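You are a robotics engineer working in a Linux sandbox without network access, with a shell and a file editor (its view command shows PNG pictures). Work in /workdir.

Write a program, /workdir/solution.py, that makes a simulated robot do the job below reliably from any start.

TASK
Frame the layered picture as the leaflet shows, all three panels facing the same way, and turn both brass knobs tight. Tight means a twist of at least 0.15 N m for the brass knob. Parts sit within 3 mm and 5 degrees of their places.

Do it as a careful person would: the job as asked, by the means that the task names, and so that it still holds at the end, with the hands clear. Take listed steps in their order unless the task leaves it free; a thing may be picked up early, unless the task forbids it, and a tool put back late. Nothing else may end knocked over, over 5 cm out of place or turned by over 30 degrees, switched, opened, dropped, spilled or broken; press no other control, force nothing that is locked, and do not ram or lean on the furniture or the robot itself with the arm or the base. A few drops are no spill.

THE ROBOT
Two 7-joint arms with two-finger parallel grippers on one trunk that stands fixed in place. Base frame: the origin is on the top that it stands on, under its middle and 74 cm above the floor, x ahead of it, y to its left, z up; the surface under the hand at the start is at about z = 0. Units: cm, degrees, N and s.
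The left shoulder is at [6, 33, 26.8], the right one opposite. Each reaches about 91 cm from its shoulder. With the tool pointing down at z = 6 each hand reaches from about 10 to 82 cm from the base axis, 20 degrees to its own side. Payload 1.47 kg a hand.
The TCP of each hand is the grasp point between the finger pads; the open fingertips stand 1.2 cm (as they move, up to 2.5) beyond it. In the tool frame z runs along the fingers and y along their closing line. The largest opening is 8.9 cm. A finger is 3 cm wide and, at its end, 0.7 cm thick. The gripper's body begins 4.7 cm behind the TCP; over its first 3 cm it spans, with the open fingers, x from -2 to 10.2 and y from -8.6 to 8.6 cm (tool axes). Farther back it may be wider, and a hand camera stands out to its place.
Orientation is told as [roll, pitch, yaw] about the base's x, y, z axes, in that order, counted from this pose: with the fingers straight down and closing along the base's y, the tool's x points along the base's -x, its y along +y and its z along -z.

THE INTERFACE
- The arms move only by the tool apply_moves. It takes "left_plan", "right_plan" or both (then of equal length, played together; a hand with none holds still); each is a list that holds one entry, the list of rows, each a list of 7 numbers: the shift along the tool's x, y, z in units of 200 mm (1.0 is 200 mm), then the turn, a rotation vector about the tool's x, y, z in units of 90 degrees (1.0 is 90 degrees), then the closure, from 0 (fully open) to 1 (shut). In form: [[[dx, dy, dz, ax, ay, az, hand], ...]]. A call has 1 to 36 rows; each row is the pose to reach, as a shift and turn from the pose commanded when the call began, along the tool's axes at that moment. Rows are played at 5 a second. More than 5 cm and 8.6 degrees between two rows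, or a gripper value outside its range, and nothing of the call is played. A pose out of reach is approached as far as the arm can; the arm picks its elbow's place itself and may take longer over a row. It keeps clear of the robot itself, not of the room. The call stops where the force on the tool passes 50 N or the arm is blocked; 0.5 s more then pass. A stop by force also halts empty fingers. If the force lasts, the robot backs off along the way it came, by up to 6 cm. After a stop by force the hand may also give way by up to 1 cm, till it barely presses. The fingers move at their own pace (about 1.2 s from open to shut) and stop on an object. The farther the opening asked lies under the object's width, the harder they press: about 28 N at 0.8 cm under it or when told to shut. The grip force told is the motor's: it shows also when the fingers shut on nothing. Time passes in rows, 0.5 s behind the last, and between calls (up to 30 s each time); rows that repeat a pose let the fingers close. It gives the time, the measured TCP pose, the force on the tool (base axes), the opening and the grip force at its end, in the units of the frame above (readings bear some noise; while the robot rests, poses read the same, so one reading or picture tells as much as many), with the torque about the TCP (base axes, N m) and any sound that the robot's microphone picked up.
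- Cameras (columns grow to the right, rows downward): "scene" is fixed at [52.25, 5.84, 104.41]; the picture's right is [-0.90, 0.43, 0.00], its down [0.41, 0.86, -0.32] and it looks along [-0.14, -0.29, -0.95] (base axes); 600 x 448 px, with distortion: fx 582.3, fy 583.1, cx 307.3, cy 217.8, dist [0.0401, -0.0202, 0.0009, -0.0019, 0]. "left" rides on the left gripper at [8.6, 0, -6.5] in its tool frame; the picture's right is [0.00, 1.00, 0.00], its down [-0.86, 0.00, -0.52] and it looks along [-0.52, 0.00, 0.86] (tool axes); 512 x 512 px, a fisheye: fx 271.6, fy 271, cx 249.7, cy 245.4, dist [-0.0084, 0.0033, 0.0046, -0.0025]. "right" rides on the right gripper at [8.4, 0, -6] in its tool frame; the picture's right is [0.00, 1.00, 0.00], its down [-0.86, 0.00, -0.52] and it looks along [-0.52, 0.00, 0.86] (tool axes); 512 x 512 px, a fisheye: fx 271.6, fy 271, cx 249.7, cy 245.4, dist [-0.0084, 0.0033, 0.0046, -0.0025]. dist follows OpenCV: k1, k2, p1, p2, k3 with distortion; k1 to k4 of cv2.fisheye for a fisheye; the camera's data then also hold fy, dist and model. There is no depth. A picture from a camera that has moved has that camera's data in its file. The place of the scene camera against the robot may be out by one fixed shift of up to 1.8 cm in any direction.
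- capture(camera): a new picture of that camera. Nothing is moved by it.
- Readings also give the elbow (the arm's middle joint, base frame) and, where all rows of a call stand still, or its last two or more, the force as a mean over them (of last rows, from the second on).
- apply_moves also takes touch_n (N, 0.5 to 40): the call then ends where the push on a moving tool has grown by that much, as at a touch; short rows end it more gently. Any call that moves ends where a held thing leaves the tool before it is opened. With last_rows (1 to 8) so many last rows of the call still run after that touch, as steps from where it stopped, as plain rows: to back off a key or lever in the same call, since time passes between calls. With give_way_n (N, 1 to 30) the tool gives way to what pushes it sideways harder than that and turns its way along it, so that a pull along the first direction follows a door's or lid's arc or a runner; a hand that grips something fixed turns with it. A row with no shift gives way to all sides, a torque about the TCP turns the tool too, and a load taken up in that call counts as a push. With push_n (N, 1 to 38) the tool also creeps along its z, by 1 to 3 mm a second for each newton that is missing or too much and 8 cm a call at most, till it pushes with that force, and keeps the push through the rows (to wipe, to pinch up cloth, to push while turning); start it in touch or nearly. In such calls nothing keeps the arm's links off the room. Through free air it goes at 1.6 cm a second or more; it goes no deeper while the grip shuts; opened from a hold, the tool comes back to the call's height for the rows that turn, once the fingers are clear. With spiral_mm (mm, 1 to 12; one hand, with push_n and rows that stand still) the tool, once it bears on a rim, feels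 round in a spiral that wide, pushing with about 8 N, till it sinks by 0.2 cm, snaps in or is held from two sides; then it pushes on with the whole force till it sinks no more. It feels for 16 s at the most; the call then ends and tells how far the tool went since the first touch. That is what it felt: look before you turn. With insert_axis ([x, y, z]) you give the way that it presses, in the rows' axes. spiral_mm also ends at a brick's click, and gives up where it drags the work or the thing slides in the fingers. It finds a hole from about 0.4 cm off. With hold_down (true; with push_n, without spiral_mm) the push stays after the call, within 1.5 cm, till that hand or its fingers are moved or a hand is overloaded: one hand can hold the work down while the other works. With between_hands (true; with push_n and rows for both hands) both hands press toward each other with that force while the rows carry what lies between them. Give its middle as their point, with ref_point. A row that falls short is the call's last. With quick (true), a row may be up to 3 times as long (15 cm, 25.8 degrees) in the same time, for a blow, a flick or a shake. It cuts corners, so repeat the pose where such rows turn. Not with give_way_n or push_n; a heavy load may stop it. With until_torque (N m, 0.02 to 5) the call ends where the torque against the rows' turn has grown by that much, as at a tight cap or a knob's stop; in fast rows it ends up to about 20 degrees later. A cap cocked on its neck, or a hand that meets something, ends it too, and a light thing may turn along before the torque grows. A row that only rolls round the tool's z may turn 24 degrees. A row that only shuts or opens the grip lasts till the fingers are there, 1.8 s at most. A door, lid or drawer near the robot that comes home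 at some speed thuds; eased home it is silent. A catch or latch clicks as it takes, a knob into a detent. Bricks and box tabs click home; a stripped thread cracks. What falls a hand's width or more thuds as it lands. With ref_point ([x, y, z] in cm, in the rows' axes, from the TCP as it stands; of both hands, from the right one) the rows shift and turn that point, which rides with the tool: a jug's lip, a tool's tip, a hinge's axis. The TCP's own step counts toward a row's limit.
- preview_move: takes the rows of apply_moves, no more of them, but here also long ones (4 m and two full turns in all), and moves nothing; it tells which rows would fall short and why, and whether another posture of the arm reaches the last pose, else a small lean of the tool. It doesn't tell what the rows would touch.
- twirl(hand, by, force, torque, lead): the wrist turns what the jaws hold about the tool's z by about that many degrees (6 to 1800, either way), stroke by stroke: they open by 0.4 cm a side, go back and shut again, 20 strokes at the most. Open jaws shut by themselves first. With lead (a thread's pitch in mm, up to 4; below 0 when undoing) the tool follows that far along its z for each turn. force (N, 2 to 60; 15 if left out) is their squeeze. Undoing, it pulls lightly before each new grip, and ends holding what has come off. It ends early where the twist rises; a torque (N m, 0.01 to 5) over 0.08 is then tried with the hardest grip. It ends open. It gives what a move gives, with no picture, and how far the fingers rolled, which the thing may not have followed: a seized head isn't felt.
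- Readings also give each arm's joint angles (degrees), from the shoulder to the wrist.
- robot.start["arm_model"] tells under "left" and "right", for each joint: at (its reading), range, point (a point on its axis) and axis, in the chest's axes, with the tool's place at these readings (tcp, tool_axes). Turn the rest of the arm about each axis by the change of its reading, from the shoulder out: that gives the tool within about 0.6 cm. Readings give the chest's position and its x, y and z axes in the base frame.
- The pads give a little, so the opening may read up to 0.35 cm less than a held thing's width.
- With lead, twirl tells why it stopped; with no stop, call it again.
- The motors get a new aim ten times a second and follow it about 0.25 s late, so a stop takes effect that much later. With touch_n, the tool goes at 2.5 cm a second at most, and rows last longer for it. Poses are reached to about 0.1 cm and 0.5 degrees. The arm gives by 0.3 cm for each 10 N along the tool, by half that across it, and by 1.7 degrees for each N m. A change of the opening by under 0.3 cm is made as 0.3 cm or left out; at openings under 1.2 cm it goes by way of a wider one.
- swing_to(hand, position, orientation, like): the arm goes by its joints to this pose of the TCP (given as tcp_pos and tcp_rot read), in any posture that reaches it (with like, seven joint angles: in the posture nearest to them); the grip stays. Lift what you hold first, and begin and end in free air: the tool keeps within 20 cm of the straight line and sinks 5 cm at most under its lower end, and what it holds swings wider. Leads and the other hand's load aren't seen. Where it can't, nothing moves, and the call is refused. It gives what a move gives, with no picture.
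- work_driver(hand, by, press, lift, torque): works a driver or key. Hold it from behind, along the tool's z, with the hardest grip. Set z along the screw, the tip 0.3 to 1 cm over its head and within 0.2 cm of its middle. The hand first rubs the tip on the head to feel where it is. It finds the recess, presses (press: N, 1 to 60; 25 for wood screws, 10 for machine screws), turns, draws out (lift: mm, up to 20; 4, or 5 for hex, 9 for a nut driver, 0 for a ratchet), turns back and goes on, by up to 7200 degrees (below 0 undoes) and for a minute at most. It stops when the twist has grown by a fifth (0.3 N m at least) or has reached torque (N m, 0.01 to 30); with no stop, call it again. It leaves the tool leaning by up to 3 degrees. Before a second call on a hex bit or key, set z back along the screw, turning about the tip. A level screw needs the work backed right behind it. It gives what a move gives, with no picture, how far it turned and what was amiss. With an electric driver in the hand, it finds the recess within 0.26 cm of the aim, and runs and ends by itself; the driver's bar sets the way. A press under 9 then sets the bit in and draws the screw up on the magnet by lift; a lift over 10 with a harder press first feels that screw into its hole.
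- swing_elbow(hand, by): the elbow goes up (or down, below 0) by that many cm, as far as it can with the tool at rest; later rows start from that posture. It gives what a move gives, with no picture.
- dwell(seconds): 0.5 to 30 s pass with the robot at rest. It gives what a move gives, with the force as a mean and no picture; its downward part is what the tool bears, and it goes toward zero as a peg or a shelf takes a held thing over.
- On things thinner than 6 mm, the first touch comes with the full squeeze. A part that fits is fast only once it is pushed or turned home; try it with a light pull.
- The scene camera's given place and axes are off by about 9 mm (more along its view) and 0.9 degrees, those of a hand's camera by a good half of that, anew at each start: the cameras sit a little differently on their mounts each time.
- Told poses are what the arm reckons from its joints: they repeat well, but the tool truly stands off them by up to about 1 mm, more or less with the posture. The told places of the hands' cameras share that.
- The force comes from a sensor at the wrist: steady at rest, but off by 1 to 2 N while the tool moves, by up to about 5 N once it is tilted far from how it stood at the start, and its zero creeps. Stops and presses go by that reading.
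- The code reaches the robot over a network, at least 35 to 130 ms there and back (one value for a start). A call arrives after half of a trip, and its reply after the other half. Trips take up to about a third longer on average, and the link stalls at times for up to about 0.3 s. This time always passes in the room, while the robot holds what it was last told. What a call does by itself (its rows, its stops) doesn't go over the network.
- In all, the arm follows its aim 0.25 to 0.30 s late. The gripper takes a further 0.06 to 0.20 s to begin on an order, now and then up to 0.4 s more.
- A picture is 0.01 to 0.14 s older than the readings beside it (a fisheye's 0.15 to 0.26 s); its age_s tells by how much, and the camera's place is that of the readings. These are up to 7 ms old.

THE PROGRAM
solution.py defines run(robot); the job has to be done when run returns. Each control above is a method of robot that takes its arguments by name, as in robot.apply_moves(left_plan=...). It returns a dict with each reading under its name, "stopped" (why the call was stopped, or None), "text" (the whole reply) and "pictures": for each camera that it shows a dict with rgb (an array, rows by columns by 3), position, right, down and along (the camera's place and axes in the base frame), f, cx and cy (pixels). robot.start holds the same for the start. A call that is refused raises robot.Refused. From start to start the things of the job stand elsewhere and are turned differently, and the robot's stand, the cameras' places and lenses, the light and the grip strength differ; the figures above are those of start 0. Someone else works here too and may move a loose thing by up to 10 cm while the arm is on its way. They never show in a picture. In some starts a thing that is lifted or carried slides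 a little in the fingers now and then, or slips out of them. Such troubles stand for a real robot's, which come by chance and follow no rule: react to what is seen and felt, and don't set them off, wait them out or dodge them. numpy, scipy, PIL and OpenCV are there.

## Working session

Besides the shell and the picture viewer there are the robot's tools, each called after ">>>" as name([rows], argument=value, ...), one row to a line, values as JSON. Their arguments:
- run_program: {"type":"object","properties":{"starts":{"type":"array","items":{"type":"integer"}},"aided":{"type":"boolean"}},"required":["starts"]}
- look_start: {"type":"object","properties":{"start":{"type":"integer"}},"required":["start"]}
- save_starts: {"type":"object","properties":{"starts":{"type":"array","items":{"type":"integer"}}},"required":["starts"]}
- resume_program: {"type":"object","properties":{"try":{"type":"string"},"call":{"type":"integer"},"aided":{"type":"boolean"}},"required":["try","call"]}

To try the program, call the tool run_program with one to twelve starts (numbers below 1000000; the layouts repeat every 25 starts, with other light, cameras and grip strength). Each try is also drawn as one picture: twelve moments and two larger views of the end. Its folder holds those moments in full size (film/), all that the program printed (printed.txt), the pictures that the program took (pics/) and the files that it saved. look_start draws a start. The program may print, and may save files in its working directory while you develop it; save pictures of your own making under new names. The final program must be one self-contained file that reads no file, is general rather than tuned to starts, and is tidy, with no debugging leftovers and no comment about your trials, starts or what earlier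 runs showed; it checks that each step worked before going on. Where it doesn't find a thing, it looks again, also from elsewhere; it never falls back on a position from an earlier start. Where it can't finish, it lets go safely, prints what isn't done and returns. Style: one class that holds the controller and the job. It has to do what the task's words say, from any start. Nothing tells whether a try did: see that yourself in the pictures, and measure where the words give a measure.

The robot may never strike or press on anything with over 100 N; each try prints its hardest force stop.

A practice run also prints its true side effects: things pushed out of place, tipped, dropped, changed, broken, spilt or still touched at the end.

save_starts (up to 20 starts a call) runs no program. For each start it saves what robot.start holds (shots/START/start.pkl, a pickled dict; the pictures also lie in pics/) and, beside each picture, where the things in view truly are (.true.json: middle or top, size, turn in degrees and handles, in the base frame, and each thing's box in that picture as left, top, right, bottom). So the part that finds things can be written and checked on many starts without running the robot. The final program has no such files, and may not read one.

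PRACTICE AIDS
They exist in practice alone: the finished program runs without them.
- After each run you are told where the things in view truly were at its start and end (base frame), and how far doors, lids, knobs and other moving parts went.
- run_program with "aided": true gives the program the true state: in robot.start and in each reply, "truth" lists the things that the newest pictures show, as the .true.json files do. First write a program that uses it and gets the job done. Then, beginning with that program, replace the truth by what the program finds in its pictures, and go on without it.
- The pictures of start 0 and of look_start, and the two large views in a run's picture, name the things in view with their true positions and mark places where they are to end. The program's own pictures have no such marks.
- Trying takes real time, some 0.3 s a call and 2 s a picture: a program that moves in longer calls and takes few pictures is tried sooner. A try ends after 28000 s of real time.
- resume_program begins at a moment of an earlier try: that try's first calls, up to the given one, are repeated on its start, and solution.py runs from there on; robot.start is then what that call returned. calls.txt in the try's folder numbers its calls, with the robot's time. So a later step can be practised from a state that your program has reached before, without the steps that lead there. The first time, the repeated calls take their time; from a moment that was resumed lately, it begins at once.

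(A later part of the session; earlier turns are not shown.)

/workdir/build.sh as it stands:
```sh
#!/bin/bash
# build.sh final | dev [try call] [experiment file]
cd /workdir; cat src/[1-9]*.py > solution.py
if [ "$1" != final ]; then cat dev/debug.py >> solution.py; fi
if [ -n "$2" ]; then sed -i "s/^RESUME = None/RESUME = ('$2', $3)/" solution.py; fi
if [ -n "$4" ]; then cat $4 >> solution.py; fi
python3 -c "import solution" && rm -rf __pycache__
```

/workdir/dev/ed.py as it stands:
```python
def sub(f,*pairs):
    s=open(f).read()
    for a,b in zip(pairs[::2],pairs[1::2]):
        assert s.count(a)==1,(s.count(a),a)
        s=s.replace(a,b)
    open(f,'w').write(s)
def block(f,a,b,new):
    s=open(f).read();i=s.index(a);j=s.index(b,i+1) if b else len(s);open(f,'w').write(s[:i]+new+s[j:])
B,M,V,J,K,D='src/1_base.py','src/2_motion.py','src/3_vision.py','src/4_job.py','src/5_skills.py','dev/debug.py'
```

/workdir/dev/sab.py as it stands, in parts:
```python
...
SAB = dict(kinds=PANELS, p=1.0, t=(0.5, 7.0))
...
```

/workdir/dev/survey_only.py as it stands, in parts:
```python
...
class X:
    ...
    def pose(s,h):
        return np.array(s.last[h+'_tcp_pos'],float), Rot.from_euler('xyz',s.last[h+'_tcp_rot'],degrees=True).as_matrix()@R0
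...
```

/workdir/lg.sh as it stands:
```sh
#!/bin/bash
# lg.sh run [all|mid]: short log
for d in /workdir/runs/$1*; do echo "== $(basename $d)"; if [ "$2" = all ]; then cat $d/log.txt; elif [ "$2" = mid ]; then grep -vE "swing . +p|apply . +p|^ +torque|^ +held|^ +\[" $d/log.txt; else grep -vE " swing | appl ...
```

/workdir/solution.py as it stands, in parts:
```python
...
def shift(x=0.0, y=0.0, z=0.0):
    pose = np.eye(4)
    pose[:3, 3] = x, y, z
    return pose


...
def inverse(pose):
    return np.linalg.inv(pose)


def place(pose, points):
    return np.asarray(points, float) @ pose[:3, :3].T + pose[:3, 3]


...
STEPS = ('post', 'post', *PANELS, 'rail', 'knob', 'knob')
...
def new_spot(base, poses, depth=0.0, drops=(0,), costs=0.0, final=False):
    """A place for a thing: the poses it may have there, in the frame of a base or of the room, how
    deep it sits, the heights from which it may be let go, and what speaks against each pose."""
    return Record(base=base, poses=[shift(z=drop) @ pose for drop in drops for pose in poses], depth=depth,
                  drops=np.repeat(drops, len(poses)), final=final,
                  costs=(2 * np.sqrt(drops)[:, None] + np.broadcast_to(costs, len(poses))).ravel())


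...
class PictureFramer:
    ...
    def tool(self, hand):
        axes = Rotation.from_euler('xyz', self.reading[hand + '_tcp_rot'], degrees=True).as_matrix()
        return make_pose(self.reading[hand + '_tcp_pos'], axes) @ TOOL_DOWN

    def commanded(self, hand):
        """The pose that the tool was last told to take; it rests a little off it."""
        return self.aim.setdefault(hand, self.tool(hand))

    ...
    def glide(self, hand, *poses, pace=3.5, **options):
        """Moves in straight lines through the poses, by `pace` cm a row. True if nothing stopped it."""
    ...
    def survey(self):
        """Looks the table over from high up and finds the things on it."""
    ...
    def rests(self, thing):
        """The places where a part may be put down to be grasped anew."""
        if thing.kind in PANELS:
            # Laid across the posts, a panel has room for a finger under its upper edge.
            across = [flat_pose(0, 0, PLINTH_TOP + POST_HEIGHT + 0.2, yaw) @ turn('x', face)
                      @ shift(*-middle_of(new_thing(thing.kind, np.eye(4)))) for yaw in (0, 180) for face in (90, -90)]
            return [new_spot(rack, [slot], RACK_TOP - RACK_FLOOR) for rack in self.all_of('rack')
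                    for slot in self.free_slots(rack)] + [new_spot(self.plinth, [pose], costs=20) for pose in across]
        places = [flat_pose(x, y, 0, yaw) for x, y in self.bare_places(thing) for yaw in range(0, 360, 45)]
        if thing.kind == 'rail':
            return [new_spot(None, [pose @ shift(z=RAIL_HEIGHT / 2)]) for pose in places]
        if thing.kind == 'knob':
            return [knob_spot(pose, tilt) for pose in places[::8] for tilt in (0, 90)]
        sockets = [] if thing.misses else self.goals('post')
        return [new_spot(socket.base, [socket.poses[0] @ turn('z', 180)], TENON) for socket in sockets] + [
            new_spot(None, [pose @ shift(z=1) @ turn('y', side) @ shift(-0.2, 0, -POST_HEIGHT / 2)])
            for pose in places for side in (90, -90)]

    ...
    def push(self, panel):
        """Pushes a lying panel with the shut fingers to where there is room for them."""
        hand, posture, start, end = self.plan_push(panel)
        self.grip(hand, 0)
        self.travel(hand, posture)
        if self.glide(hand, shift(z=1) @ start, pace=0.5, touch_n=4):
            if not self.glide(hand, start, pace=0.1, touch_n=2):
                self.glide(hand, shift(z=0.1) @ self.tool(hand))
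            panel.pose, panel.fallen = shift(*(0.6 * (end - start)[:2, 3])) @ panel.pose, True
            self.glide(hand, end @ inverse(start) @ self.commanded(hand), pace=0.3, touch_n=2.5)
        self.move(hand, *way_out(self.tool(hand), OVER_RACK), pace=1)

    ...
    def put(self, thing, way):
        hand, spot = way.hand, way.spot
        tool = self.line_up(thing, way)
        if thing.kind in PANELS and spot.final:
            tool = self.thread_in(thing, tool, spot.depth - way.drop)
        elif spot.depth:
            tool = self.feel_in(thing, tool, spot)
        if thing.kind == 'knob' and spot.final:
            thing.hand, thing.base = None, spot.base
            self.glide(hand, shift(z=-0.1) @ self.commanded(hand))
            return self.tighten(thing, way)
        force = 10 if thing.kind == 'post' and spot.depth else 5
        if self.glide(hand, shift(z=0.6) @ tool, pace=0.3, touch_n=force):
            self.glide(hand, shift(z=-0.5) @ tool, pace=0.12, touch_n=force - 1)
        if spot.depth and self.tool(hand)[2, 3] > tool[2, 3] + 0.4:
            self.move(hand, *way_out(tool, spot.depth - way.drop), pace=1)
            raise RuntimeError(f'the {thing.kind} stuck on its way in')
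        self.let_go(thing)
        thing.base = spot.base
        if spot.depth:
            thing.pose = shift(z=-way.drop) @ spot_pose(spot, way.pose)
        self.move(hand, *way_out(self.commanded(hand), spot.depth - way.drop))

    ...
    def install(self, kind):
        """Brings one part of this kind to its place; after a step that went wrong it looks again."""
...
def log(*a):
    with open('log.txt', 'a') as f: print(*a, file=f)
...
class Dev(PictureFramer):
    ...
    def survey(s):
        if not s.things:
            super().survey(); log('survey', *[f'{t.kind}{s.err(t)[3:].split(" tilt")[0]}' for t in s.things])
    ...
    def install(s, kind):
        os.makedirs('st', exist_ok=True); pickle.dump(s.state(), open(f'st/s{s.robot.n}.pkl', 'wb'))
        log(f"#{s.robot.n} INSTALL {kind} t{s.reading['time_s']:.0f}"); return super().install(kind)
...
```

View /workdir/v/a.png

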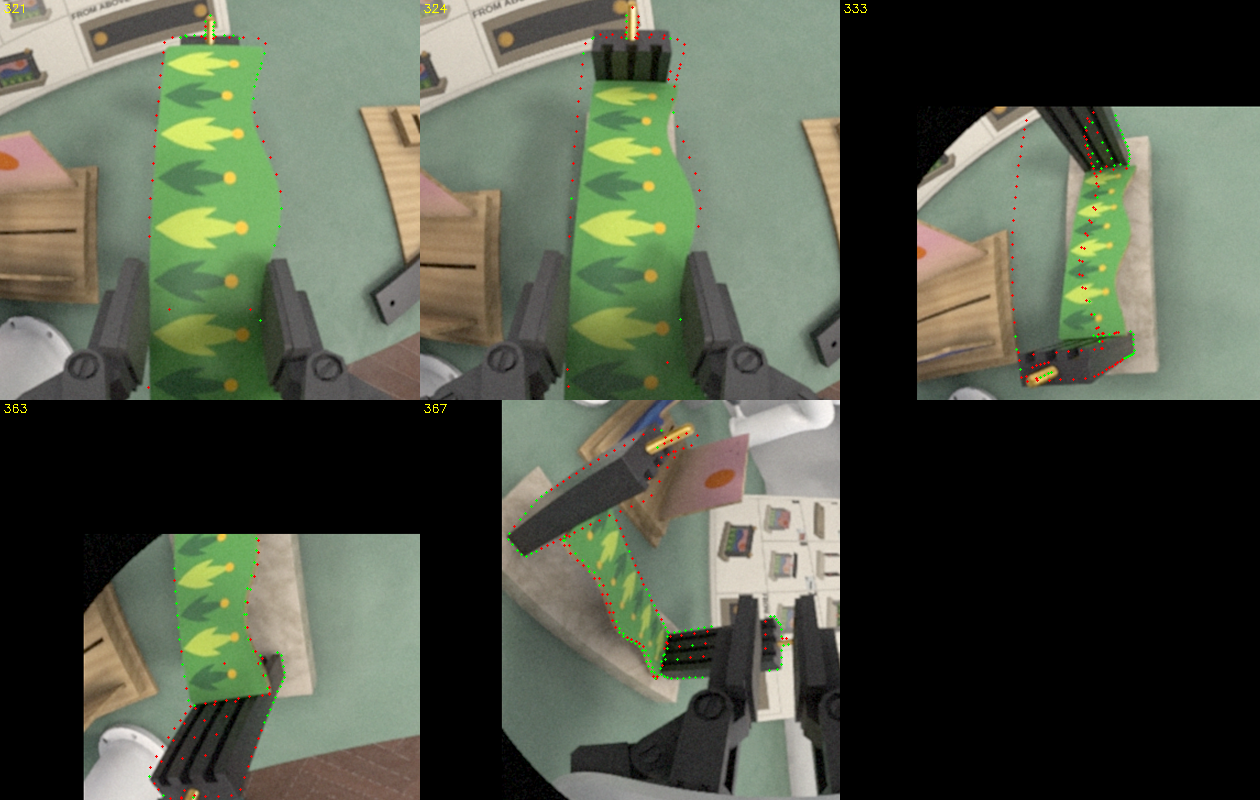

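```bash
cd /workdir && cat > /tmp/e.py <<'E'
exec(open('/workdir/dev/ed.py').read())
sub(J,"new_spot(self.plinth, [pose], costs=20)","new_spot(self.plinth, [pose], 3, costs=20)")
sub(K,"        elif spot.depth:\n            tool = self.feel_in","        elif spot.depth and way.pose[2, 2] > 0.5:\n            tool = self.feel_in",
"""            panel.pose, panel.fallen = shift(*(0.6 * (end - start)[:2, 3])) @ panel.pose, True
            self.glide(hand, end @ inverse(start) @ self.commanded(hand), pace=0.3, touch_n=2.5)
""","""            panel.pose, panel.fallen = shift(*(0.7 * (end - start)[:2, 3])) @ panel.pose, True
            end = end @ inverse(start) @ self.commanded(hand)
            # The panel catches now and then; short, light pushes free it and leave the rack in its place.
            for _ in range(6):
                if self.glide(hand, end, pace=0.3, touch_n=3):
                    break
""")
E
python3 /tmp/e.py; cat > dev/w2.py <<'E'
SAB.update(t=(0.3, 5.5))
def whole(F):
    F.survey()
    try:
        for kind in STEPS[:5]: F.install(kind)
    except RuntimeError as e: print(e)
E
cat > dev/quiet.py <<'E'
def print(*a, file=None):
    builtins.print(*a, file=file) if file else log('!!', *a)
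E
./build.sh dev; cat dev/sab.py dev/w2.py dev/quiet.py >> solution.py; ./lg.sh 035_start611 mid | sed -n '/INSTALL sky/,/INSTALL rail/p' | cut -c1-120 | head -60
```

```text
#193 INSTALL sky t315
 #200 examine sky m0.60 lead0.6 [15.44 -12.24 7.24] 
 #200 pick sky right cost0.7 lean10 [72. -44. 4. 158. -6. 72. -50] grasp [-1. 0 12.14] [.17 0 -.98]
 #203 ref rack m0.67 seen204 [0 .03 -.01 -.01 .01 .03] 
 #205 t337 apply r {'touch_n': 5} p[14.51 -11.65 13.14] F[.4 0 -.3] w1.29 
 #207 t340 apply r {'touch_n': 15} p[14.58 -11.66 15.41] F[.3 .2 -.9] w0.39 
 #208 t342 apply r {'touch_n': 10} p[14.54 -11.66 19.42] F[.3 .1 -.6] w0.39 
 #208 put sky final=True cost1.0 lean10 [-15. -53. 3. 143. 12. 92. 85.]
 #212 ref sky m0.60 seen56 [-.12 -.02 0 -.01 0 -.1] 
 #212 ref plinth m0.61 seen174 [-.07 -.02 0 0 0 -.09] 
 #215 ref plinth m0.61 seen186 [-.01 -.02 0 0 0 -.01] 
 #218 t361 apply r {'touch_n': 2.5} p[27.74 -32.48 26.52] F[-.3 .2 -1.] w0.39 
 #219 t369 apply r {'touch_n': 5} p[27.68 -32.45 15.91] F[.2 .4 -1.] w0.39 
 #220 t370 apply r {'touch_n': 5} p[27.7 -32.48 15.68] F[-.2 -.7 .7] w0.39 
 #221 t371 apply r {'touch_n': 4} p[27.7 -32.5 15.59] F[-.6 .2 .1] w0.39 STOP row 4: touch
!! Trying again: the sky stuck on its way in.
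 #222 level_out
 #225 t387 apply r {'touch_n': 6} p[32.73 -31.3 18.01] F[.1 .1 -.9] w0.39 
 #226 t392 apply r {'touch_n': 13} p[32.85 -31.29 15.52] F[.1 -.1 .5] w0.39 STOP row 23: touch
 #228 ref sky m0.72 seen52 [.16 .09 0 -.11 -.01 -.38] 
 #229 put sky final=True cost0.9 lean10 [-14. -53. 2. 142. 12. 92. 85.]
 #233 ref plinth m0.60 seen173 [-.02 0 0 0 0 .06] 
 #236 ref plinth m0.61 seen183 [-.01 .04 0 0 0 -.03] 
 #239 t414 apply r {'touch_n': 2.5} p[27.6 -32.68 27.03] F[.1 .6 -1.] w0.39 
 #240 t422 apply r {'touch_n': 5} p[27.69 -32.63 16.46] F[.3 2.8 .3] w0.39 
 #241 t423 apply r {'touch_n': 5} p[27.7 -32.61 16.2] F[.3 .6 1.3] w0.39 
 #242 t424 apply r {'touch_n': 4} p[27.71 -32.64 16.18] F[-.1 .7 .2] w0.39 STOP row 4: touch
!! Trying again: the sky stuck on its way in.
 #243 level_out
 #246 t440 apply r {'touch_n': 6} p[32.71 -31.18 18.51] F[-.3 .3 -.5] w0.39 
 #247 t445 apply r {'touch_n': 13} p[32.86 -31.14 16.16] F[0 .6 -.2] w0.39 STOP row 22: touch
 #249 ref sky m0.72 seen52 [.01 .09 0 -.27 .01 -.33] 
 #250 put sky final=True cost0.9 lean11 [-14. -52. 2. 140 12. 93. 85.]
 #254 ref sky m0.64 seen50 [-.15 .02 0 .18 .02 -.08] 
 #254 ref plinth m0.62 seen169 [.05 -.02 0 0 0 .01] 
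 #257 ref plinth m0.62 seen184 [-.01 .04 0 0 0 .02] 
 #260 t468 apply r {'touch_n': 2.5} p[27.57 -32.47 27.71] F[.2 .5 -.8] w0.39 
 #261 t476 apply r {'touch_n': 5} p[27.59 -32.45 17.06] F[.5 .7 -.8] w0.39 
 #262 t476 apply r {'touch_n': 5} p[27.59 -32.45 16.8] F[.4 .3 -.2] w0.39 
 #263 t478 apply r {'touch_n': 4} p[27.63 -32.49 16.75] F[.2 0 .1] w0.39 STOP row 4: touch
!! Trying again: the sky stuck on its way in.
 #264 level_out
 #267 t493 apply r {'touch_n': 6} p[32.66 -31.28 19.15] F[-.1 .2 -.8] w0.39 
 #268 t498 apply r {'touch_n': 13} p[32.77 -31.2 16.69] F[-.1 .4 .4] w0.39 STOP row 24: touch
 #270 ref sky m0.66 seen50 [.12 .12 0 .1 .04 -.02] 
 #271 put sky final=True cost0.8 lean11 [-15. -52. 2. 139. 12. 94. 85.]
 #275 ref plinth m0.64 seen164 [-.01 -.01 0 0 0 .05] 
 #278 ref plinth m0.62 seen181 [-.01 -.01 0 0 0 0] 
 #281 t521 apply r {'touch_n': 2.5} p[27.69 -32.63 28.2] F[.7 .5 -1.1] w0.39 
 #282 t528 apply r {'touch_n': 5} p[27.74 -32.64 17.6] F[0 .2 -.9] w0.39 
 #283 t529 apply r {'touch_n': 5} p[27.72 -32.64 17.29] F[-.3 .4 -.4] w0.39 
 #284 t532 apply r {'touch_n': 4} p[27.75 -32.63 16.69] F[-.1 .6 .1] w0.39 STOP row 9: touch
 #292 examine sky m0.73 lead0.0 [27.79 -31.53 9.06] 
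#292 INSTALL rail t541
```

```bash
cd /workdir && cat > /tmp/e.py <<'E'
exec(open('/workdir/dev/ed.py').read())
sub(K,"        if spot.depth and self.tool(hand)[2, 3] > tool[2, 3] + 0.4:\n","""        # Once it is well in, it can be let go; the next look tells whether it has gone all the way.
        if spot.depth and self.tool(hand)[2, 3] > tool[2, 3] + 0.55 * min(spot.depth, 5):
""")
E
python3 /tmp/e.py; ./build.sh dev; cat dev/sab.py dev/w2.py dev/quiet.py >> solution.py; ./lg.sh 035_start623 mid | sed -n '/slipped/,/INSTALL meadow/p' | tail -n +22| cut -c1-120 | head -50
```

```text
 #124 t214 apply r {'touch_n': 4} p[33.87 -18.95 15.72] F[.1 -.3 .5] w4.6 STOP row 8: touch
 #125 t217 apply r {'touch_n': 7} p[33.94 -18.87 15.73] F[.3 -1.1 1.5] w4.6 STOP row 15: touch
 #130 t223 apply r {'touch_n': 4} p[34.04 -19.02 15.69] F[-.1 -.2 .4] w4.6 STOP row 7: touch
 #131 t227 apply r {'touch_n': 7} p[34. -18.96 15.67] F[.6 -.3 1.] w4.6 STOP row 14: touch
 #138 t235 apply r {'touch_n': 4} p[33.94 -18.84 15.74] F[.1 0 .4] w4.6 STOP row 7: touch
 #139 t238 apply r {'touch_n': 7} p[33.96 -18.78 15.74] F[.3 -.9 1.3] w4.6 STOP row 15: touch
 #146 t246 apply r {'touch_n': 4} p[33.96 -19.12 15.72] F[.2 -.1 .5] w4.6 STOP row 5: touch
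 #147 t250 apply r {'touch_n': 7} p[33.97 -18.99 15.67] F[.3 -1. 1.1] w4.6 STOP row 15: touch
 #153 t257 apply r {'touch_n': 4} p[33.78 -19.17 15.68] F[-.1 0 .4] w4.6 STOP row 7: touch
 #154 t260 apply r {'touch_n': 7} p[33.84 -18.97 15.68] F[.2 -1.1 1.1] w4.6 STOP row 15: touch
 #160 t268 apply r {'touch_n': 4} p[34.04 -18.92 15.67] F[.3 -.2 .6] w4.6 STOP row 7: touch
 #161 t271 apply r {'touch_n': 7} p[34.1 -18.82 15.65] F[.7 -1.8 1.4] w4.6 STOP row 15: touch
 #168 t279 apply r {'touch_n': 4} p[34.13 -19.2 15.66] F[.1 -.2 .7] w4.6 STOP row 7: touch
 #169 t282 apply r {'touch_n': 7} p[34.16 -19.18 15.64] F[.3 .1 1.] w4.6 STOP row 13: touch
 #172 t287 apply r {'touch_n': 4} p[33.78 -18.85 15.66] F[.2 -.3 .8] w4.6 STOP row 8: touch
 #173 t290 apply r {'touch_n': 7} p[33.8 -18.9 15.64] F[-.2 .2 .7] w4.6 STOP row 12: touch
 #179 t297 apply r {'touch_n': 4} p[33.82 -19.11 15.63] F[.4 -.1 .7] w4.6 STOP row 6: touch
 #180 t300 apply r {'touch_n': 7} p[33.87 -19.02 15.58] F[.1 -.2 .9] w4.6 STOP row 16: touch
 #187 t309 apply r {'touch_n': 4} p[34.01 -19. 15.61] F[0 -.2 .6] w4.6 STOP row 9: touch
 #188 t312 apply r {'touch_n': 7} p[34.16 -18.99 15.56] F[.1 -.3 1.] w4.6 STOP row 16: touch
 #191 t317 apply r {'touch_n': 4} p[33.96 -18.76 15.56] F[-.3 -.4 .4] w4.6 STOP row 8: touch
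 #192 t320 apply r {'touch_n': 7} p[33.86 -18.88 15.51] F[.7 .1 .4] w4.6 STOP row 12: touch
 #198 t328 apply r {'touch_n': 4} p[33.81 -19.21 15.51] F[-.3 -.2 1.] w4.6 STOP row 9: touch
 #199 t331 apply r {'touch_n': 7} p[33.77 -19.29 15.51] F[.5 .2 .5] w4.6 STOP row 12: touch
 #206 t339 apply r {'touch_n': 4} p[33.64 -18.89 15.48] F[.2 -.2 .6] w4.6 STOP row 8: touch
 #207 t343 apply r {'touch_n': 7} p[33.72 -18.85 15.46] F[.3 -.4 1.] w4.6 STOP row 16: touch
 #208 t344 apply r {'touch_n': 10} p[33.89 -18.87 15.39] F[.6 -3.2 8.] w4.6 
 #209 t346 apply r {'touch_n': 9} p[34.21 -18.83 15.18] F[-.5 -.3 .6] w4.6 STOP row 8: touch
!! Trying again: the post stuck on its way in.
 #210 put post final=True cost0.2 lean1 [30 -31. -2. 149. -2. 61. 40]
 #213 ref post m0.75 seen47 [-2.47 -.11 .91 -.72 17.62 -.19] 
!! Trying again: the post has slid in the fingers.
 #213 put post final=True cost0.5 lean18 [3. 17. 7. 98. 4. 82. -159.]
 #216 ref post m0.61 seen47 [-.02 .01 -.01 .12 .05 0] 
 #216 ref plinth m0.90 seen89 [.02 -.05 0 0 0 -.07] 
 #219 ref post m0.70 seen47 [.01 -.01 0 -.08 -.05 -.03] 
 #219 ref plinth m0.92 seen95 [0 .01 -.01 0 0 -.02] 
 #226 t371 apply r {'touch_n': 4} p[52.77 -22.65 14.57] F[.5 .3 -.5] w4.6 
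 #227 t372 apply r {'touch_n': 10} p[52.77 -22.66 14.45] F[.3 0 -.6] w4.6 
 #228 t375 apply r {'touch_n': 9} p[52.84 -22.65 13.98] F[.3 -.2 .5] w4.6 STOP row 10: touch
 #236 examine post m0.79 lead13.8 [52.18 -22.53 9.6] 
#236 INSTALL post t383
 #245 examine post False m0.25 lead0.9 [15.3 .69 9.04] 
 calibrated left [8.25 -.28 -5.88] 
 #267 find_again post 2 [14.76 .94 10.21] 
 #273 examine post m0.70 lead16.0 [14.83 .73 9.37] 
 #273 pick post left cost0.1 lean0 [72. -25. 3. 146. 1. 59. 32.] grasp [.2 0 11.33] [0 0 -1.]
 #278 ref post m0.83 seen49 [.02 -.04 0 0 0 -.15] 
 #280 t453 apply l {'touch_n': 5} p[14.84 .67 13.91] F[-.4 .3 -.1] w6.01 
 #282 t457 apply l {'touch_n': 15} p[14.8 .67 16.11] F[-.2 .4 -1.2] w4.6 
```

>>> run_program(starts=[700,701,702,703,707,709,711,713,716,720,722,724], aided=true)

```text
start 700: the program ran to its end; ended at 653 s after 379 calls; force stops 0; side effects: none; picture: runs/038_start700/film.png
truly, at the start (base frame, cm): picture plinth middle [35.4, -14.7, 1.4], turned -124.0 degrees; frame post middle [15.5, 3.6, 9.4], turned 129.0 degrees; frame post middle [12.0, -13.9, 8.3], turned 135.0 degrees; frame rail middle [27.0, 7.3, 1.6], turned 125.0 degrees; meadow panel middle [59.0, -37.1, 3.7], turned 115.0 degrees; hills panel middle [63.8, -34.9, 5.4], turned 115.0 degrees; sky panel middle [54.3, -39.3, 7.2], turned 115.0 degrees; brass knob middle [14.0, 11.7, 2.0], turned 13.0 degrees; brass knob middle [8.8, 8.5, 2.0], turned 171.0 degrees; leaflet middle [36.6, -56.1, 13.3], turned 135.0 degrees; moulding board middle [23.6, 4.6, 1.3], turned 129.0 degrees; panel rack middle [59.0, -37.1, 1.2], turned 115.0 degrees
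truly, at the end (base frame, cm): picture plinth middle [35.4, -14.7, 1.4], turned -124.0 degrees; frame post middle [40.7, -6.8, 9.6], turned 56.0 degrees; frame post middle [30.1, -22.6, 9.6], turned -124.0 degrees; frame rail middle [27.0, 7.3, 1.6], turned 125.0 degrees; meadow panel middle [36.5, -15.5, 5.5], turned 56.0 degrees; hills panel middle [35.4, -14.7, 7.2], turned 56.0 degrees; sky panel middle [34.2, -13.9, 9.0], turned 56.0 degrees; brass knob middle [14.0, 11.7, 2.0], turned 13.0 degrees; brass knob middle [8.8, 8.5, 2.0], turned 171.0 degrees; panel rack middle [59.1, -37.1, 1.2], turned 115.0 degrees; moulding board middle [23.6, 4.6, 1.3], turned 129.0 degrees; leaflet middle [36.6, -56.1, 13.3], turned 135.0 degrees

start 701: the program ran to its end; ended at 960 s after 457 calls; force stops 0; side effects: none; picture: runs/038_start701/film.png
truly, at the start (base frame, cm): picture plinth middle [41.3, -22.2, 1.4], turned -94.0 degrees; frame post middle [-2.1, 10.2, 1.2], turned 140.0 degrees; frame post middle [19.5, -13.4, 1.5], turned 45.0 degrees; frame rail middle [34.5, -2.3, 1.6], turned -128.0 degrees; meadow panel middle [62.2, -38.8, 3.7], turned 146.0 degrees; hills panel middle [65.1, -34.5, 5.4], turned 146.0 degrees; sky panel middle [59.3, -43.1, 7.2], turned 146.0 degrees; brass knob middle [12.7, 9.3, 2.0], turned -149.0 degrees; brass knob middle [20.8, 3.5, 2.0], turned 40.0 degrees; leaflet middle [32.9, -60.6, 13.3], turned 149.0 degrees; moulding board middle [22.4, 2.3, 1.3], turned 132.0 degrees; panel rack middle [62.2, -38.8, 1.2], turned 146.0 degrees
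truly, at the end (base frame, cm): picture plinth middle [41.3, -22.2, 1.4], turned -94.0 degrees; frame post middle [40.6, -31.7, 9.6], turned -94.0 degrees; frame post middle [42.0, -12.7, 9.6], turned 86.0 degrees; frame rail middle [34.5, -2.3, 1.6], turned -128.0 degrees; meadow panel middle [48.8, -20.9, 0.2], turned 86.0 degrees; hills panel middle [65.1, -34.5, 5.4], turned 146.0 degrees; sky panel middle [59.1, -43.5, 7.2], turned 146.0 degrees; brass knob middle [12.7, 9.3, 2.0], turned -149.0 degrees; brass knob middle [20.8, 3.5, 2.0], turned 40.0 degrees; panel rack middle [62.2, -38.8, 1.2], turned 146.0 degrees; moulding board middle [22.4, 2.3, 1.3], turned 132.0 degrees; leaflet middle [32.9, -60.6, 13.3], turned 149.0 degrees

start 702: the program ran to its end; ended at 689 s after 385 calls; force stops 0; side effects: none; picture: runs/038_start702/film.png
truly, at the start (base frame, cm): picture plinth middle [35.2, -38.6, 1.4], turned 8.0 degrees; frame post middle [46.0, -57.5, 1.5], turned -28.0 degrees; frame post middle [53.0, -53.6, 9.1], turned 16.0 degrees; frame rail middle [64.0, -77.2, 1.6], turned 158.0 degrees; meadow panel middle [17.0, -21.4, 3.7], turned -41.0 degrees; hills panel middle [13.7, -25.4, 5.4], turned -41.0 degrees; sky panel middle [20.4, -17.5, 7.2], turned -41.0 degrees; brass knob middle [55.4, -63.8, 2.0], turned -23.0 degrees; brass knob middle [68.6, -71.6, 2.0], turned 92.0 degrees; leaflet middle [44.7, -3.6, 13.3], turned -39.0 degrees; moulding board middle [58.5, -64.5, 1.3], turned -28.0 degrees
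truly, at the end (base frame, cm): picture plinth middle [35.2, -38.6, 1.4], turned 8.0 degrees; frame post middle [25.8, -40.0, 9.6], turned -172.0 degrees; frame post middle [44.6, -37.2, 9.6], turned 8.0 degrees; frame rail middle [64.0, -77.2, 1.6], turned 158.0 degrees; meadow panel middle [35.5, -40.0, 5.5], turned 8.0 degrees; hills panel middle [35.3, -38.6, 7.2], turned 8.0 degrees; sky panel middle [32.3, -34.0, 5.3], turned 0.0 degrees; brass knob middle [55.4, -63.8, 2.0], turned -23.0 degrees; brass knob middle [68.6, -71.6, 2.0], turned 92.0 degrees; panel rack middle [17.1, -21.4, 1.2], turned -41.0 degrees; leaflet middle [44.7, -3.6, 13.3], turned -39.0 degrees

start 703: the program ran to its end; ended at 1024 s after 378 calls; force stops 0; side effects: none; picture: runs/038_start703/film.png
truly, at the start (base frame, cm): picture plinth middle [25.6, -35.8, 1.4], turned 66.0 degrees; frame post middle [59.0, -64.0, 1.7], turned 121.0 degrees; frame post middle [57.1, -44.3, 8.3], turned -67.0 degrees; frame rail middle [41.6, -58.8, 1.6], turned -59.0 degrees; meadow panel middle [13.1, -16.7, 3.7], turned -35.0 degrees; hills panel middle [10.1, -20.9, 5.4], turned -35.0 degrees; sky panel middle [16.1, -12.4, 7.2], turned -35.0 degrees; brass knob middle [49.1, -53.0, 2.0], turned 128.0 degrees; brass knob middle [44.5, -45.6, 2.0], turned 110.0 degrees; leaflet middle [36.1, -5.0, 13.3], turned -43.0 degrees; moulding board middle [48.0, -54.9, 1.3], turned -59.0 degrees; panel rack middle [13.1, -16.7, 1.2], turned -35.0 degrees
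truly, at the end (base frame, cm): picture plinth middle [25.6, -35.8, 1.4], turned 66.0 degrees; frame post middle [21.8, -44.4, 9.6], turned -114.0 degrees; frame post middle [29.5, -27.1, 9.6], turned 66.0 degrees; frame rail middle [41.6, -58.8, 1.6], turned -59.0 degrees; meadow panel middle [19.4, -7.1, 0.2], turned -40.0 degrees; hills panel middle [10.1, -21.0, 5.4], turned -35.0 degrees; sky panel middle [16.1, -12.5, 7.2], turned -35.0 degrees; brass knob middle [49.1, -53.0, 2.0], turned 128.0 degrees; brass knob middle [44.5, -45.6, 2.0], turned 110.0 degrees; panel rack middle [13.1, -16.7, 1.2], turned -35.0 degrees; leaflet middle [40.2, -8.7, 13.3], turned -40.0 degrees

start 707: the program ran to its end; ended at 2780 s after 1203 calls; force stops 0; side effects: none; picture: runs/038_start707/film.png
truly, at the start (base frame, cm): picture plinth middle [39.8, -24.7, 1.4], turned 10.0 degrees; frame post middle [16.6, 16.2, 1.8], turned 82.0 degrees; frame post middle [8.9, -9.0, 8.3], turned 165.0 degrees; frame rail middle [32.7, 4.9, 1.6], turned 122.0 degrees; meadow panel middle [63.3, -43.2, 3.7], turned 104.0 degrees; hills panel middle [68.4, -42.0, 5.4], turned 104.0 degrees; sky panel middle [58.3, -44.5, 7.2], turned 104.0 degrees; brass knob middle [24.3, -1.5, 2.0], turned 76.0 degrees; brass knob middle [25.6, 5.4, 2.0], turned 27.0 degrees; leaflet middle [35.6, -57.6, 13.3], turned 135.0 degrees; moulding board middle [22.9, 5.4, 1.3], turned 122.0 degrees; panel rack middle [63.3, -43.2, 1.2], turned 104.0 degrees
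truly, at the end (base frame, cm): picture plinth middle [39.8, -24.7, 1.4], turned 10.0 degrees; frame post middle [49.4, -23.0, 9.6], turned 10.0 degrees; frame post middle [30.4, -26.4, 9.6], turned -170.0 degrees; frame rail middle [32.7, 4.9, 1.6], turned 122.0 degrees; meadow panel middle [40.0, -26.1, 5.5], turned 10.0 degrees; hills panel middle [40.7, -24.8, 11.8], turned -169.0 degrees; sky panel middle [58.0, -44.5, 7.2], turned 104.0 degrees; brass knob middle [24.3, -1.5, 2.0], turned 76.0 degrees; brass knob middle [25.6, 5.4, 2.0], turned 27.0 degrees; moulding board middle [22.9, 5.4, 1.3], turned 122.0 degrees; leaflet middle [35.6, -57.6, 13.3], turned 135.0 degrees

start 709: the program ran to its end; ended at 1049 s after 613 calls; force stops 0; side effects: pic meadow is still touched; picture: runs/038_start709/film.png
truly, at the start (base frame, cm): picture plinth middle [34.3, -40.6, 1.4], turned 56.0 degrees; frame post middle [53.0, -72.3, 3.2], turned 69.0 degrees; frame post middle [67.7, -55.7, 8.3], turned 179.0 degrees; frame rail middle [50.1, -74.6, 1.6], turned -21.0 degrees; meadow panel middle [16.4, -20.0, 3.7], turned -60.0 degrees; hills panel middle [11.9, -22.6, 5.4], turned -60.0 degrees; sky panel middle [20.9, -17.4, 7.2], turned -60.0 degrees; brass knob middle [64.6, -70.4, 2.0], turned -109.0 degrees; brass knob middle [47.9, -58.1, 2.0], turned -173.0 degrees; leaflet middle [49.6, -6.2, 13.3], turned -34.0 degrees; moulding board middle [57.3, -65.1, 1.3], turned -45.0 degrees; panel rack middle [16.4, -20.0, 1.2], turned -60.0 degrees
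truly, at the end (base frame, cm): picture plinth middle [34.3, -40.6, 1.4], turned 56.0 degrees; frame post middle [29.0, -48.5, 9.6], turned -125.0 degrees; frame post middle [39.7, -32.8, 9.6], turned 56.0 degrees; frame rail middle [50.0, -74.7, 1.5], turned -21.0 degrees; meadow panel middle [39.5, -46.5, 3.3], turned 89.0 degrees; hills panel middle [11.9, -22.6, 5.4], turned -60.0 degrees; sky panel middle [21.1, -17.2, 7.2], turned -60.0 degrees; brass knob middle [64.6, -70.4, 2.0], turned -109.0 degrees; brass knob middle [47.9, -58.1, 2.0], turned -173.0 degrees; moulding board middle [57.3, -65.1, 1.3], turned -45.0 degrees; panel rack middle [16.4, -20.0, 1.2], turned -60.0 degrees

start 711: the program ran to its end; ended at 2039 s after 820 calls; force stops 0; side effects: none; picture: runs/038_start711/film.png
truly, at the start (base frame, cm): picture plinth middle [29.2, -31.7, 1.4], turned 82.0 degrees; frame post middle [43.2, -48.8, 1.8], turned -66.0 degrees; frame post middle [58.0, -39.2, 1.0], turned 105.0 degrees; frame rail middle [45.3, -64.6, 1.6], turned -42.0 degrees; meadow panel middle [10.9, -15.5, 3.7], turned -54.0 degrees; hills panel middle [6.7, -18.6, 5.4], turned -54.0 degrees; sky panel middle [15.2, -12.5, 7.2], turned -54.0 degrees; brass knob middle [60.0, -65.6, 2.0], turned -168.0 degrees; brass knob middle [63.7, -60.0, 2.0], turned -49.0 degrees; leaflet middle [37.4, -4.3, 13.3], turned -45.0 degrees; moulding board middle [50.3, -59.0, 1.3], turned -42.0 degrees
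truly, at the end (base frame, cm): picture plinth middle [29.4, -31.8, 1.4], turned 80.0 degrees; frame post middle [27.9, -41.2, 9.6], turned -100.0 degrees; frame post middle [31.0, -22.5, 9.6], turned 80.0 degrees; frame rail middle [45.3, -64.6, 1.6], turned -42.0 degrees; meadow panel middle [44.0, -23.6, 2.4], turned -34.0 degrees; hills panel middle [6.7, -18.6, 5.4], turned -54.0 degrees; sky panel middle [15.4, -12.3, 7.2], turned -54.0 degrees; brass knob middle [60.0, -65.6, 2.0], turned -168.0 degrees; brass knob middle [63.7, -60.0, 2.0], turned -49.0 degrees; leaflet middle [37.5, -4.2, 13.3], turned -44.0 degrees; moulding board middle [50.3, -59.0, 1.3], turned -42.0 degrees

start 713: the program ran to its end; ended at 773 s after 440 calls; force stops 0; side effects: none; picture: runs/038_start713/film.png
truly, at the start (base frame, cm): picture plinth middle [38.0, -24.6, 1.4], turned -36.0 degrees; frame post middle [19.3, 5.6, 1.8], turned -178.0 degrees; frame post middle [10.4, -15.5, 1.0], turned 48.0 degrees; frame rail middle [34.2, 1.7, 1.6], turned -44.0 degrees; meadow panel middle [59.8, -41.4, 3.7], turned 143.0 degrees; hills panel middle [63.0, -37.2, 5.4], turned 143.0 degrees; sky panel middle [56.7, -45.5, 7.2], turned 143.0 degrees; brass knob middle [22.7, 16.1, 2.0], turned -56.0 degrees; brass knob middle [29.0, -6.0, 1.6], turned 53.0 degrees; leaflet middle [32.1, -58.5, 13.3], turned 138.0 degrees; panel rack middle [59.8, -41.4, 1.2], turned 143.0 degrees; moulding board middle [19.9, 4.2, 1.3], turned 136.0 degrees
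truly, at the end (base frame, cm): picture plinth middle [38.0, -24.6, 1.4], turned -36.0 degrees; frame post middle [30.3, -19.1, 9.6], turned 144.0 degrees; frame post middle [45.8, -30.1, 9.6], turned -36.0 degrees; frame rail middle [34.2, 1.7, 1.6], turned -44.0 degrees; meadow panel middle [38.8, -23.5, 5.5], turned 145.0 degrees; hills panel middle [38.0, -24.6, 7.2], turned 144.0 degrees; sky panel middle [37.2, -25.7, 9.0], turned 145.0 degrees; brass knob middle [22.7, 16.1, 2.0], turned -56.0 degrees; brass knob middle [29.0, -6.0, 1.6], turned 53.0 degrees; leaflet middle [32.1, -58.5, 13.3], turned 138.0 degrees; panel rack middle [59.6, -41.2, 1.2], turned 143.0 degrees; moulding board middle [19.9, 4.2, 1.3], turned 136.0 degrees

start 716: the program ran to its end; ended at 704 s after 357 calls; force stops 0; side effects: none; picture: runs/038_start716/film.png
truly, at the start (base frame, cm): picture plinth middle [35.5, -43.2, 1.4], turned 75.0 degrees; frame post middle [72.2, -68.1, 9.1], turned 8.0 degrees; frame post middle [65.2, -53.2, 8.3], turned 136.0 degrees; frame rail middle [45.3, -67.8, 1.6], turned 159.0 degrees; meadow panel middle [17.1, -23.3, 3.7], turned -41.0 degrees; hills panel middle [13.7, -27.3, 5.4], turned -41.0 degrees; sky panel middle [20.5, -19.4, 7.2], turned -41.0 degrees; brass knob middle [72.7, -75.3, 1.2], turned 106.0 degrees; brass knob middle [55.2, -62.8, 2.0], turned -146.0 degrees; leaflet middle [46.4, -7.9, 13.3], turned -41.0 degrees; panel rack middle [17.1, -23.3, 1.2], turned -41.0 degrees
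truly, at the end (base frame, cm): picture plinth middle [35.5, -43.2, 1.4], turned 75.0 degrees; frame post middle [37.9, -34.0, 9.6], turned 75.0 degrees; frame post middle [33.1, -52.4, 9.6], turned -105.0 degrees; frame rail middle [45.3, -67.8, 1.6], turned 159.0 degrees; meadow panel middle [36.8, -43.6, 5.5], turned 75.0 degrees; hills panel middle [35.5, -43.3, 7.2], turned 75.0 degrees; sky panel middle [34.2, -42.8, 9.0], turned 75.0 degrees; brass knob middle [72.7, -75.3, 1.2], turned 106.0 degrees; brass knob middle [55.2, -62.8, 2.0], turned -146.0 degrees; moulding board middle [56.3, -65.8, 1.3], turned -50.0 degrees; panel rack middle [19.1, -20.9, 1.2], turned -41.0 degrees; leaflet middle [46.4, -7.9, 13.3], turned -41.0 degrees

start 720: the program ran to its end; ended at 541 s after 299 calls; force stops 0; side effects: none; picture: runs/038_start720/film.png
truly, at the start (base frame, cm): picture plinth middle [38.8, -27.1, 1.4], turned 110.0 degrees; frame post middle [16.5, -2.4, 3.6], turned -40.0 degrees; frame post middle [9.1, -7.2, 8.3], turned -53.0 degrees; frame rail middle [29.8, 6.7, 1.6], turned 133.0 degrees; meadow panel middle [62.9, -40.8, 3.7], turned 138.0 degrees; hills panel middle [66.4, -36.9, 5.4], turned 138.0 degrees; sky panel middle [59.4, -44.7, 7.2], turned 138.0 degrees; brass knob middle [5.4, 5.0, 1.2], turned 2.0 degrees; brass knob middle [26.6, -4.2, 2.0], turned 175.0 degrees; leaflet middle [30.4, -57.5, 13.3], turned 124.0 degrees; moulding board middle [24.3, 1.6, 1.3], turned 133.0 degrees; panel rack middle [62.9, -40.8, 1.2], turned 138.0 degrees
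truly, at the end (base frame, cm): picture plinth middle [38.8, -27.1, 1.4], turned 110.0 degrees; frame post middle [42.0, -36.0, 9.6], turned -70.0 degrees; frame post middle [35.6, -18.1, 9.6], turned 110.0 degrees; frame rail middle [29.8, 6.7, 1.6], turned 133.0 degrees; meadow panel middle [40.1, -26.5, 5.5], turned 110.0 degrees; hills panel middle [38.8, -27.0, 7.2], turned 110.0 degrees; sky panel middle [37.5, -27.5, 9.0], turned 110.0 degrees; brass knob middle [5.4, 5.0, 1.2], turned 2.0 degrees; brass knob middle [26.6, -4.2, 2.0], turned 175.0 degrees; moulding board middle [24.3, 1.6, 1.3], turned 133.0 degrees; panel rack middle [62.9, -40.8, 1.2], turned 138.0 degrees; leaflet middle [30.4, -57.5, 13.3], turned 124.0 degrees

start 722: the program ran to its end; ended at 628 s after 422 calls; force stops 0; side effects: pic post1 is still touched; picture: runs/038_start722/film.png
truly, at the start (base frame, cm): picture plinth middle [34.6, -41.1, 1.4], turned -21.0 degrees; frame post middle [66.2, -71.4, 1.8], turned 159.0 degrees; frame post middle [62.4, -48.1, 8.3], turned -179.0 degrees; frame rail middle [57.3, -77.3, 1.6], turned -38.0 degrees; meadow panel middle [16.9, -20.9, 3.7], turned -54.0 degrees; hills panel middle [12.7, -24.0, 5.4], turned -54.0 degrees; sky panel middle [21.1, -17.8, 7.2], turned -54.0 degrees; brass knob middle [73.5, -65.9, 2.0], turned 51.0 degrees; brass knob middle [52.3, -57.8, 2.0], turned 172.0 degrees; leaflet middle [39.6, -7.8, 13.3], turned -40.0 degrees; moulding board middle [58.4, -66.1, 1.3], turned -43.0 degrees; panel rack middle [16.9, -20.9, 1.2], turned -54.0 degrees
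truly, at the end (base frame, cm): picture plinth middle [34.6, -41.1, 1.4], turned -21.0 degrees; frame post middle [25.8, -37.6, 9.6], turned 159.0 degrees; frame post middle [43.3, -44.3, 15.3], turned 158.0 degrees; frame rail middle [57.3, -77.3, 1.6], turned -38.0 degrees; meadow panel middle [16.9, -20.9, 3.7], turned -54.0 degrees; hills panel middle [12.7, -24.0, 5.4], turned -54.0 degrees; sky panel middle [21.1, -17.8, 7.2], turned -54.0 degrees; brass knob middle [73.5, -65.9, 2.0], turned 51.0 degrees; brass knob middle [52.3, -57.8, 2.0], turned 172.0 degrees; moulding board middle [58.4, -66.1, 1.3], turned -43.0 degrees; leaflet middle [39.6, -7.8, 13.3], turned -40.0 degrees; panel rack middle [16.9, -20.9, 1.2], turned -54.0 degrees

start 724: the program ran to its end; ended at 644 s after 357 calls; force stops 7, the hardest at 78 N; side effects: pic leaflet is still touched; picture: runs/038_start724/film.png
truly, at the start (base frame, cm): picture plinth middle [35.5, -42.6, 1.4], turned 97.0 degrees; frame post middle [68.0, -70.3, 1.8], turned 157.0 degrees; frame post middle [65.7, -53.9, 8.3], turned 161.0 degrees; frame rail middle [48.1, -68.1, 1.6], turned -64.0 degrees; meadow panel middle [15.8, -20.5, 3.7], turned -54.0 degrees; hills panel middle [11.6, -23.6, 5.4], turned -54.0 degrees; sky panel middle [19.9, -17.5, 7.2], turned -54.0 degrees; brass knob middle [76.0, -67.8, 1.2], turned -70.0 degrees; brass knob middle [57.8, -62.4, 2.0], turned -60.0 degrees; leaflet middle [43.0, -8.6, 13.3], turned -57.0 degrees; panel rack middle [15.8, -20.5, 1.2], turned -54.0 degrees; moulding board middle [57.7, -64.6, 1.3], turned -40.0 degrees
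truly, at the end (base frame, cm): picture plinth middle [35.5, -42.6, 1.4], turned 97.0 degrees; frame post middle [34.4, -33.2, 9.6], turned 97.0 degrees; frame post middle [36.7, -52.0, 9.6], turned -83.0 degrees; frame rail middle [48.1, -68.1, 1.6], turned -64.0 degrees; meadow panel middle [18.6, -7.3, 0.2], turned -30.0 degrees; hills panel middle [11.3, -24.8, 5.4], turned -50.0 degrees; sky panel middle [19.4, -18.2, 7.2], turned -50.0 degrees; brass knob middle [76.0, -67.8, 1.2], turned -70.0 degrees; brass knob middle [57.8, -62.4, 2.0], turned -60.0 degrees; leaflet middle [30.7, -9.1, 16.2], turned -30.0 degrees; panel rack middle [15.4, -21.5, 1.2], turned -50.0 degrees
```

```bash
cd /workdir && ls && cat build.sh lg.sh && wc -l src/*.py && ls runs | tail -20
```

```text
build.sh
dev
lg.sh
mont.py
pics
runs
shots
show.py
solution.py
src
start0
t.py
t2.py
t3.py
t4.py
t5.py
t6.py
t7.py
t8.py
t9.py
tab.py
tk.py
tp.py
v
#!/bin/bash
# build.sh final | dev [try call] [experiment file]
cd /workdir; cat src/[1-9]*.py > solution.py
if [ "$1" != final ]; then cat dev/debug.py >> solution.py; fi
if [ -n "$2" ]; then sed -i "s/^RESUME = None/RESUME = ('$2', $3)/" solution.py; fi
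if [ -n "$4" ]; then cat $4 >> solution.py; fi
python3 -c "import solution" && rm -rf __pycache__
#!/bin/bash
# lg.sh run [all|mid]: short log
for d in /workdir/runs/$1*; do echo "== $(basename $d)"; if [ "$2" = all ]; then cat $d/log.txt; elif [ "$2" = mid ]; then grep -vE "swing . +p|apply . +p|^ +torque|^ +held|^ +\[" $d/log.txt; else grep -vE " swing | apply |REFUSED|^ +held|^ +\[| twirl |^ +torque" $d/log.txt; fi | grep -v '^  File\|^     *[~^]' | sed -E 's/ +/ /g; s/\[ /[/g; s/ \]/]/g; s/stopped in row/row/; s/ \((right|left) hand\)//; s/-?0\.( |\])/0\1/g; s/([ [-])0\./\1./g; s/ True//; s/refresh/ref/' | cut -c1-230; done
   725 src/1_base.py
   371 src/2_motion.py
   391 src/3_vision.py
   179 src/4_job.py
   342 src/5_skills.py
  2008 total
035_start611
035_start613
035_start614
035_start615
035_start618
035_start623
036_start605
037_start605
038_start700
038_start701
038_start702
038_start703
038_start707
038_start709
038_start711
038_start713
038_start716
038_start720
038_start722
038_start724
```

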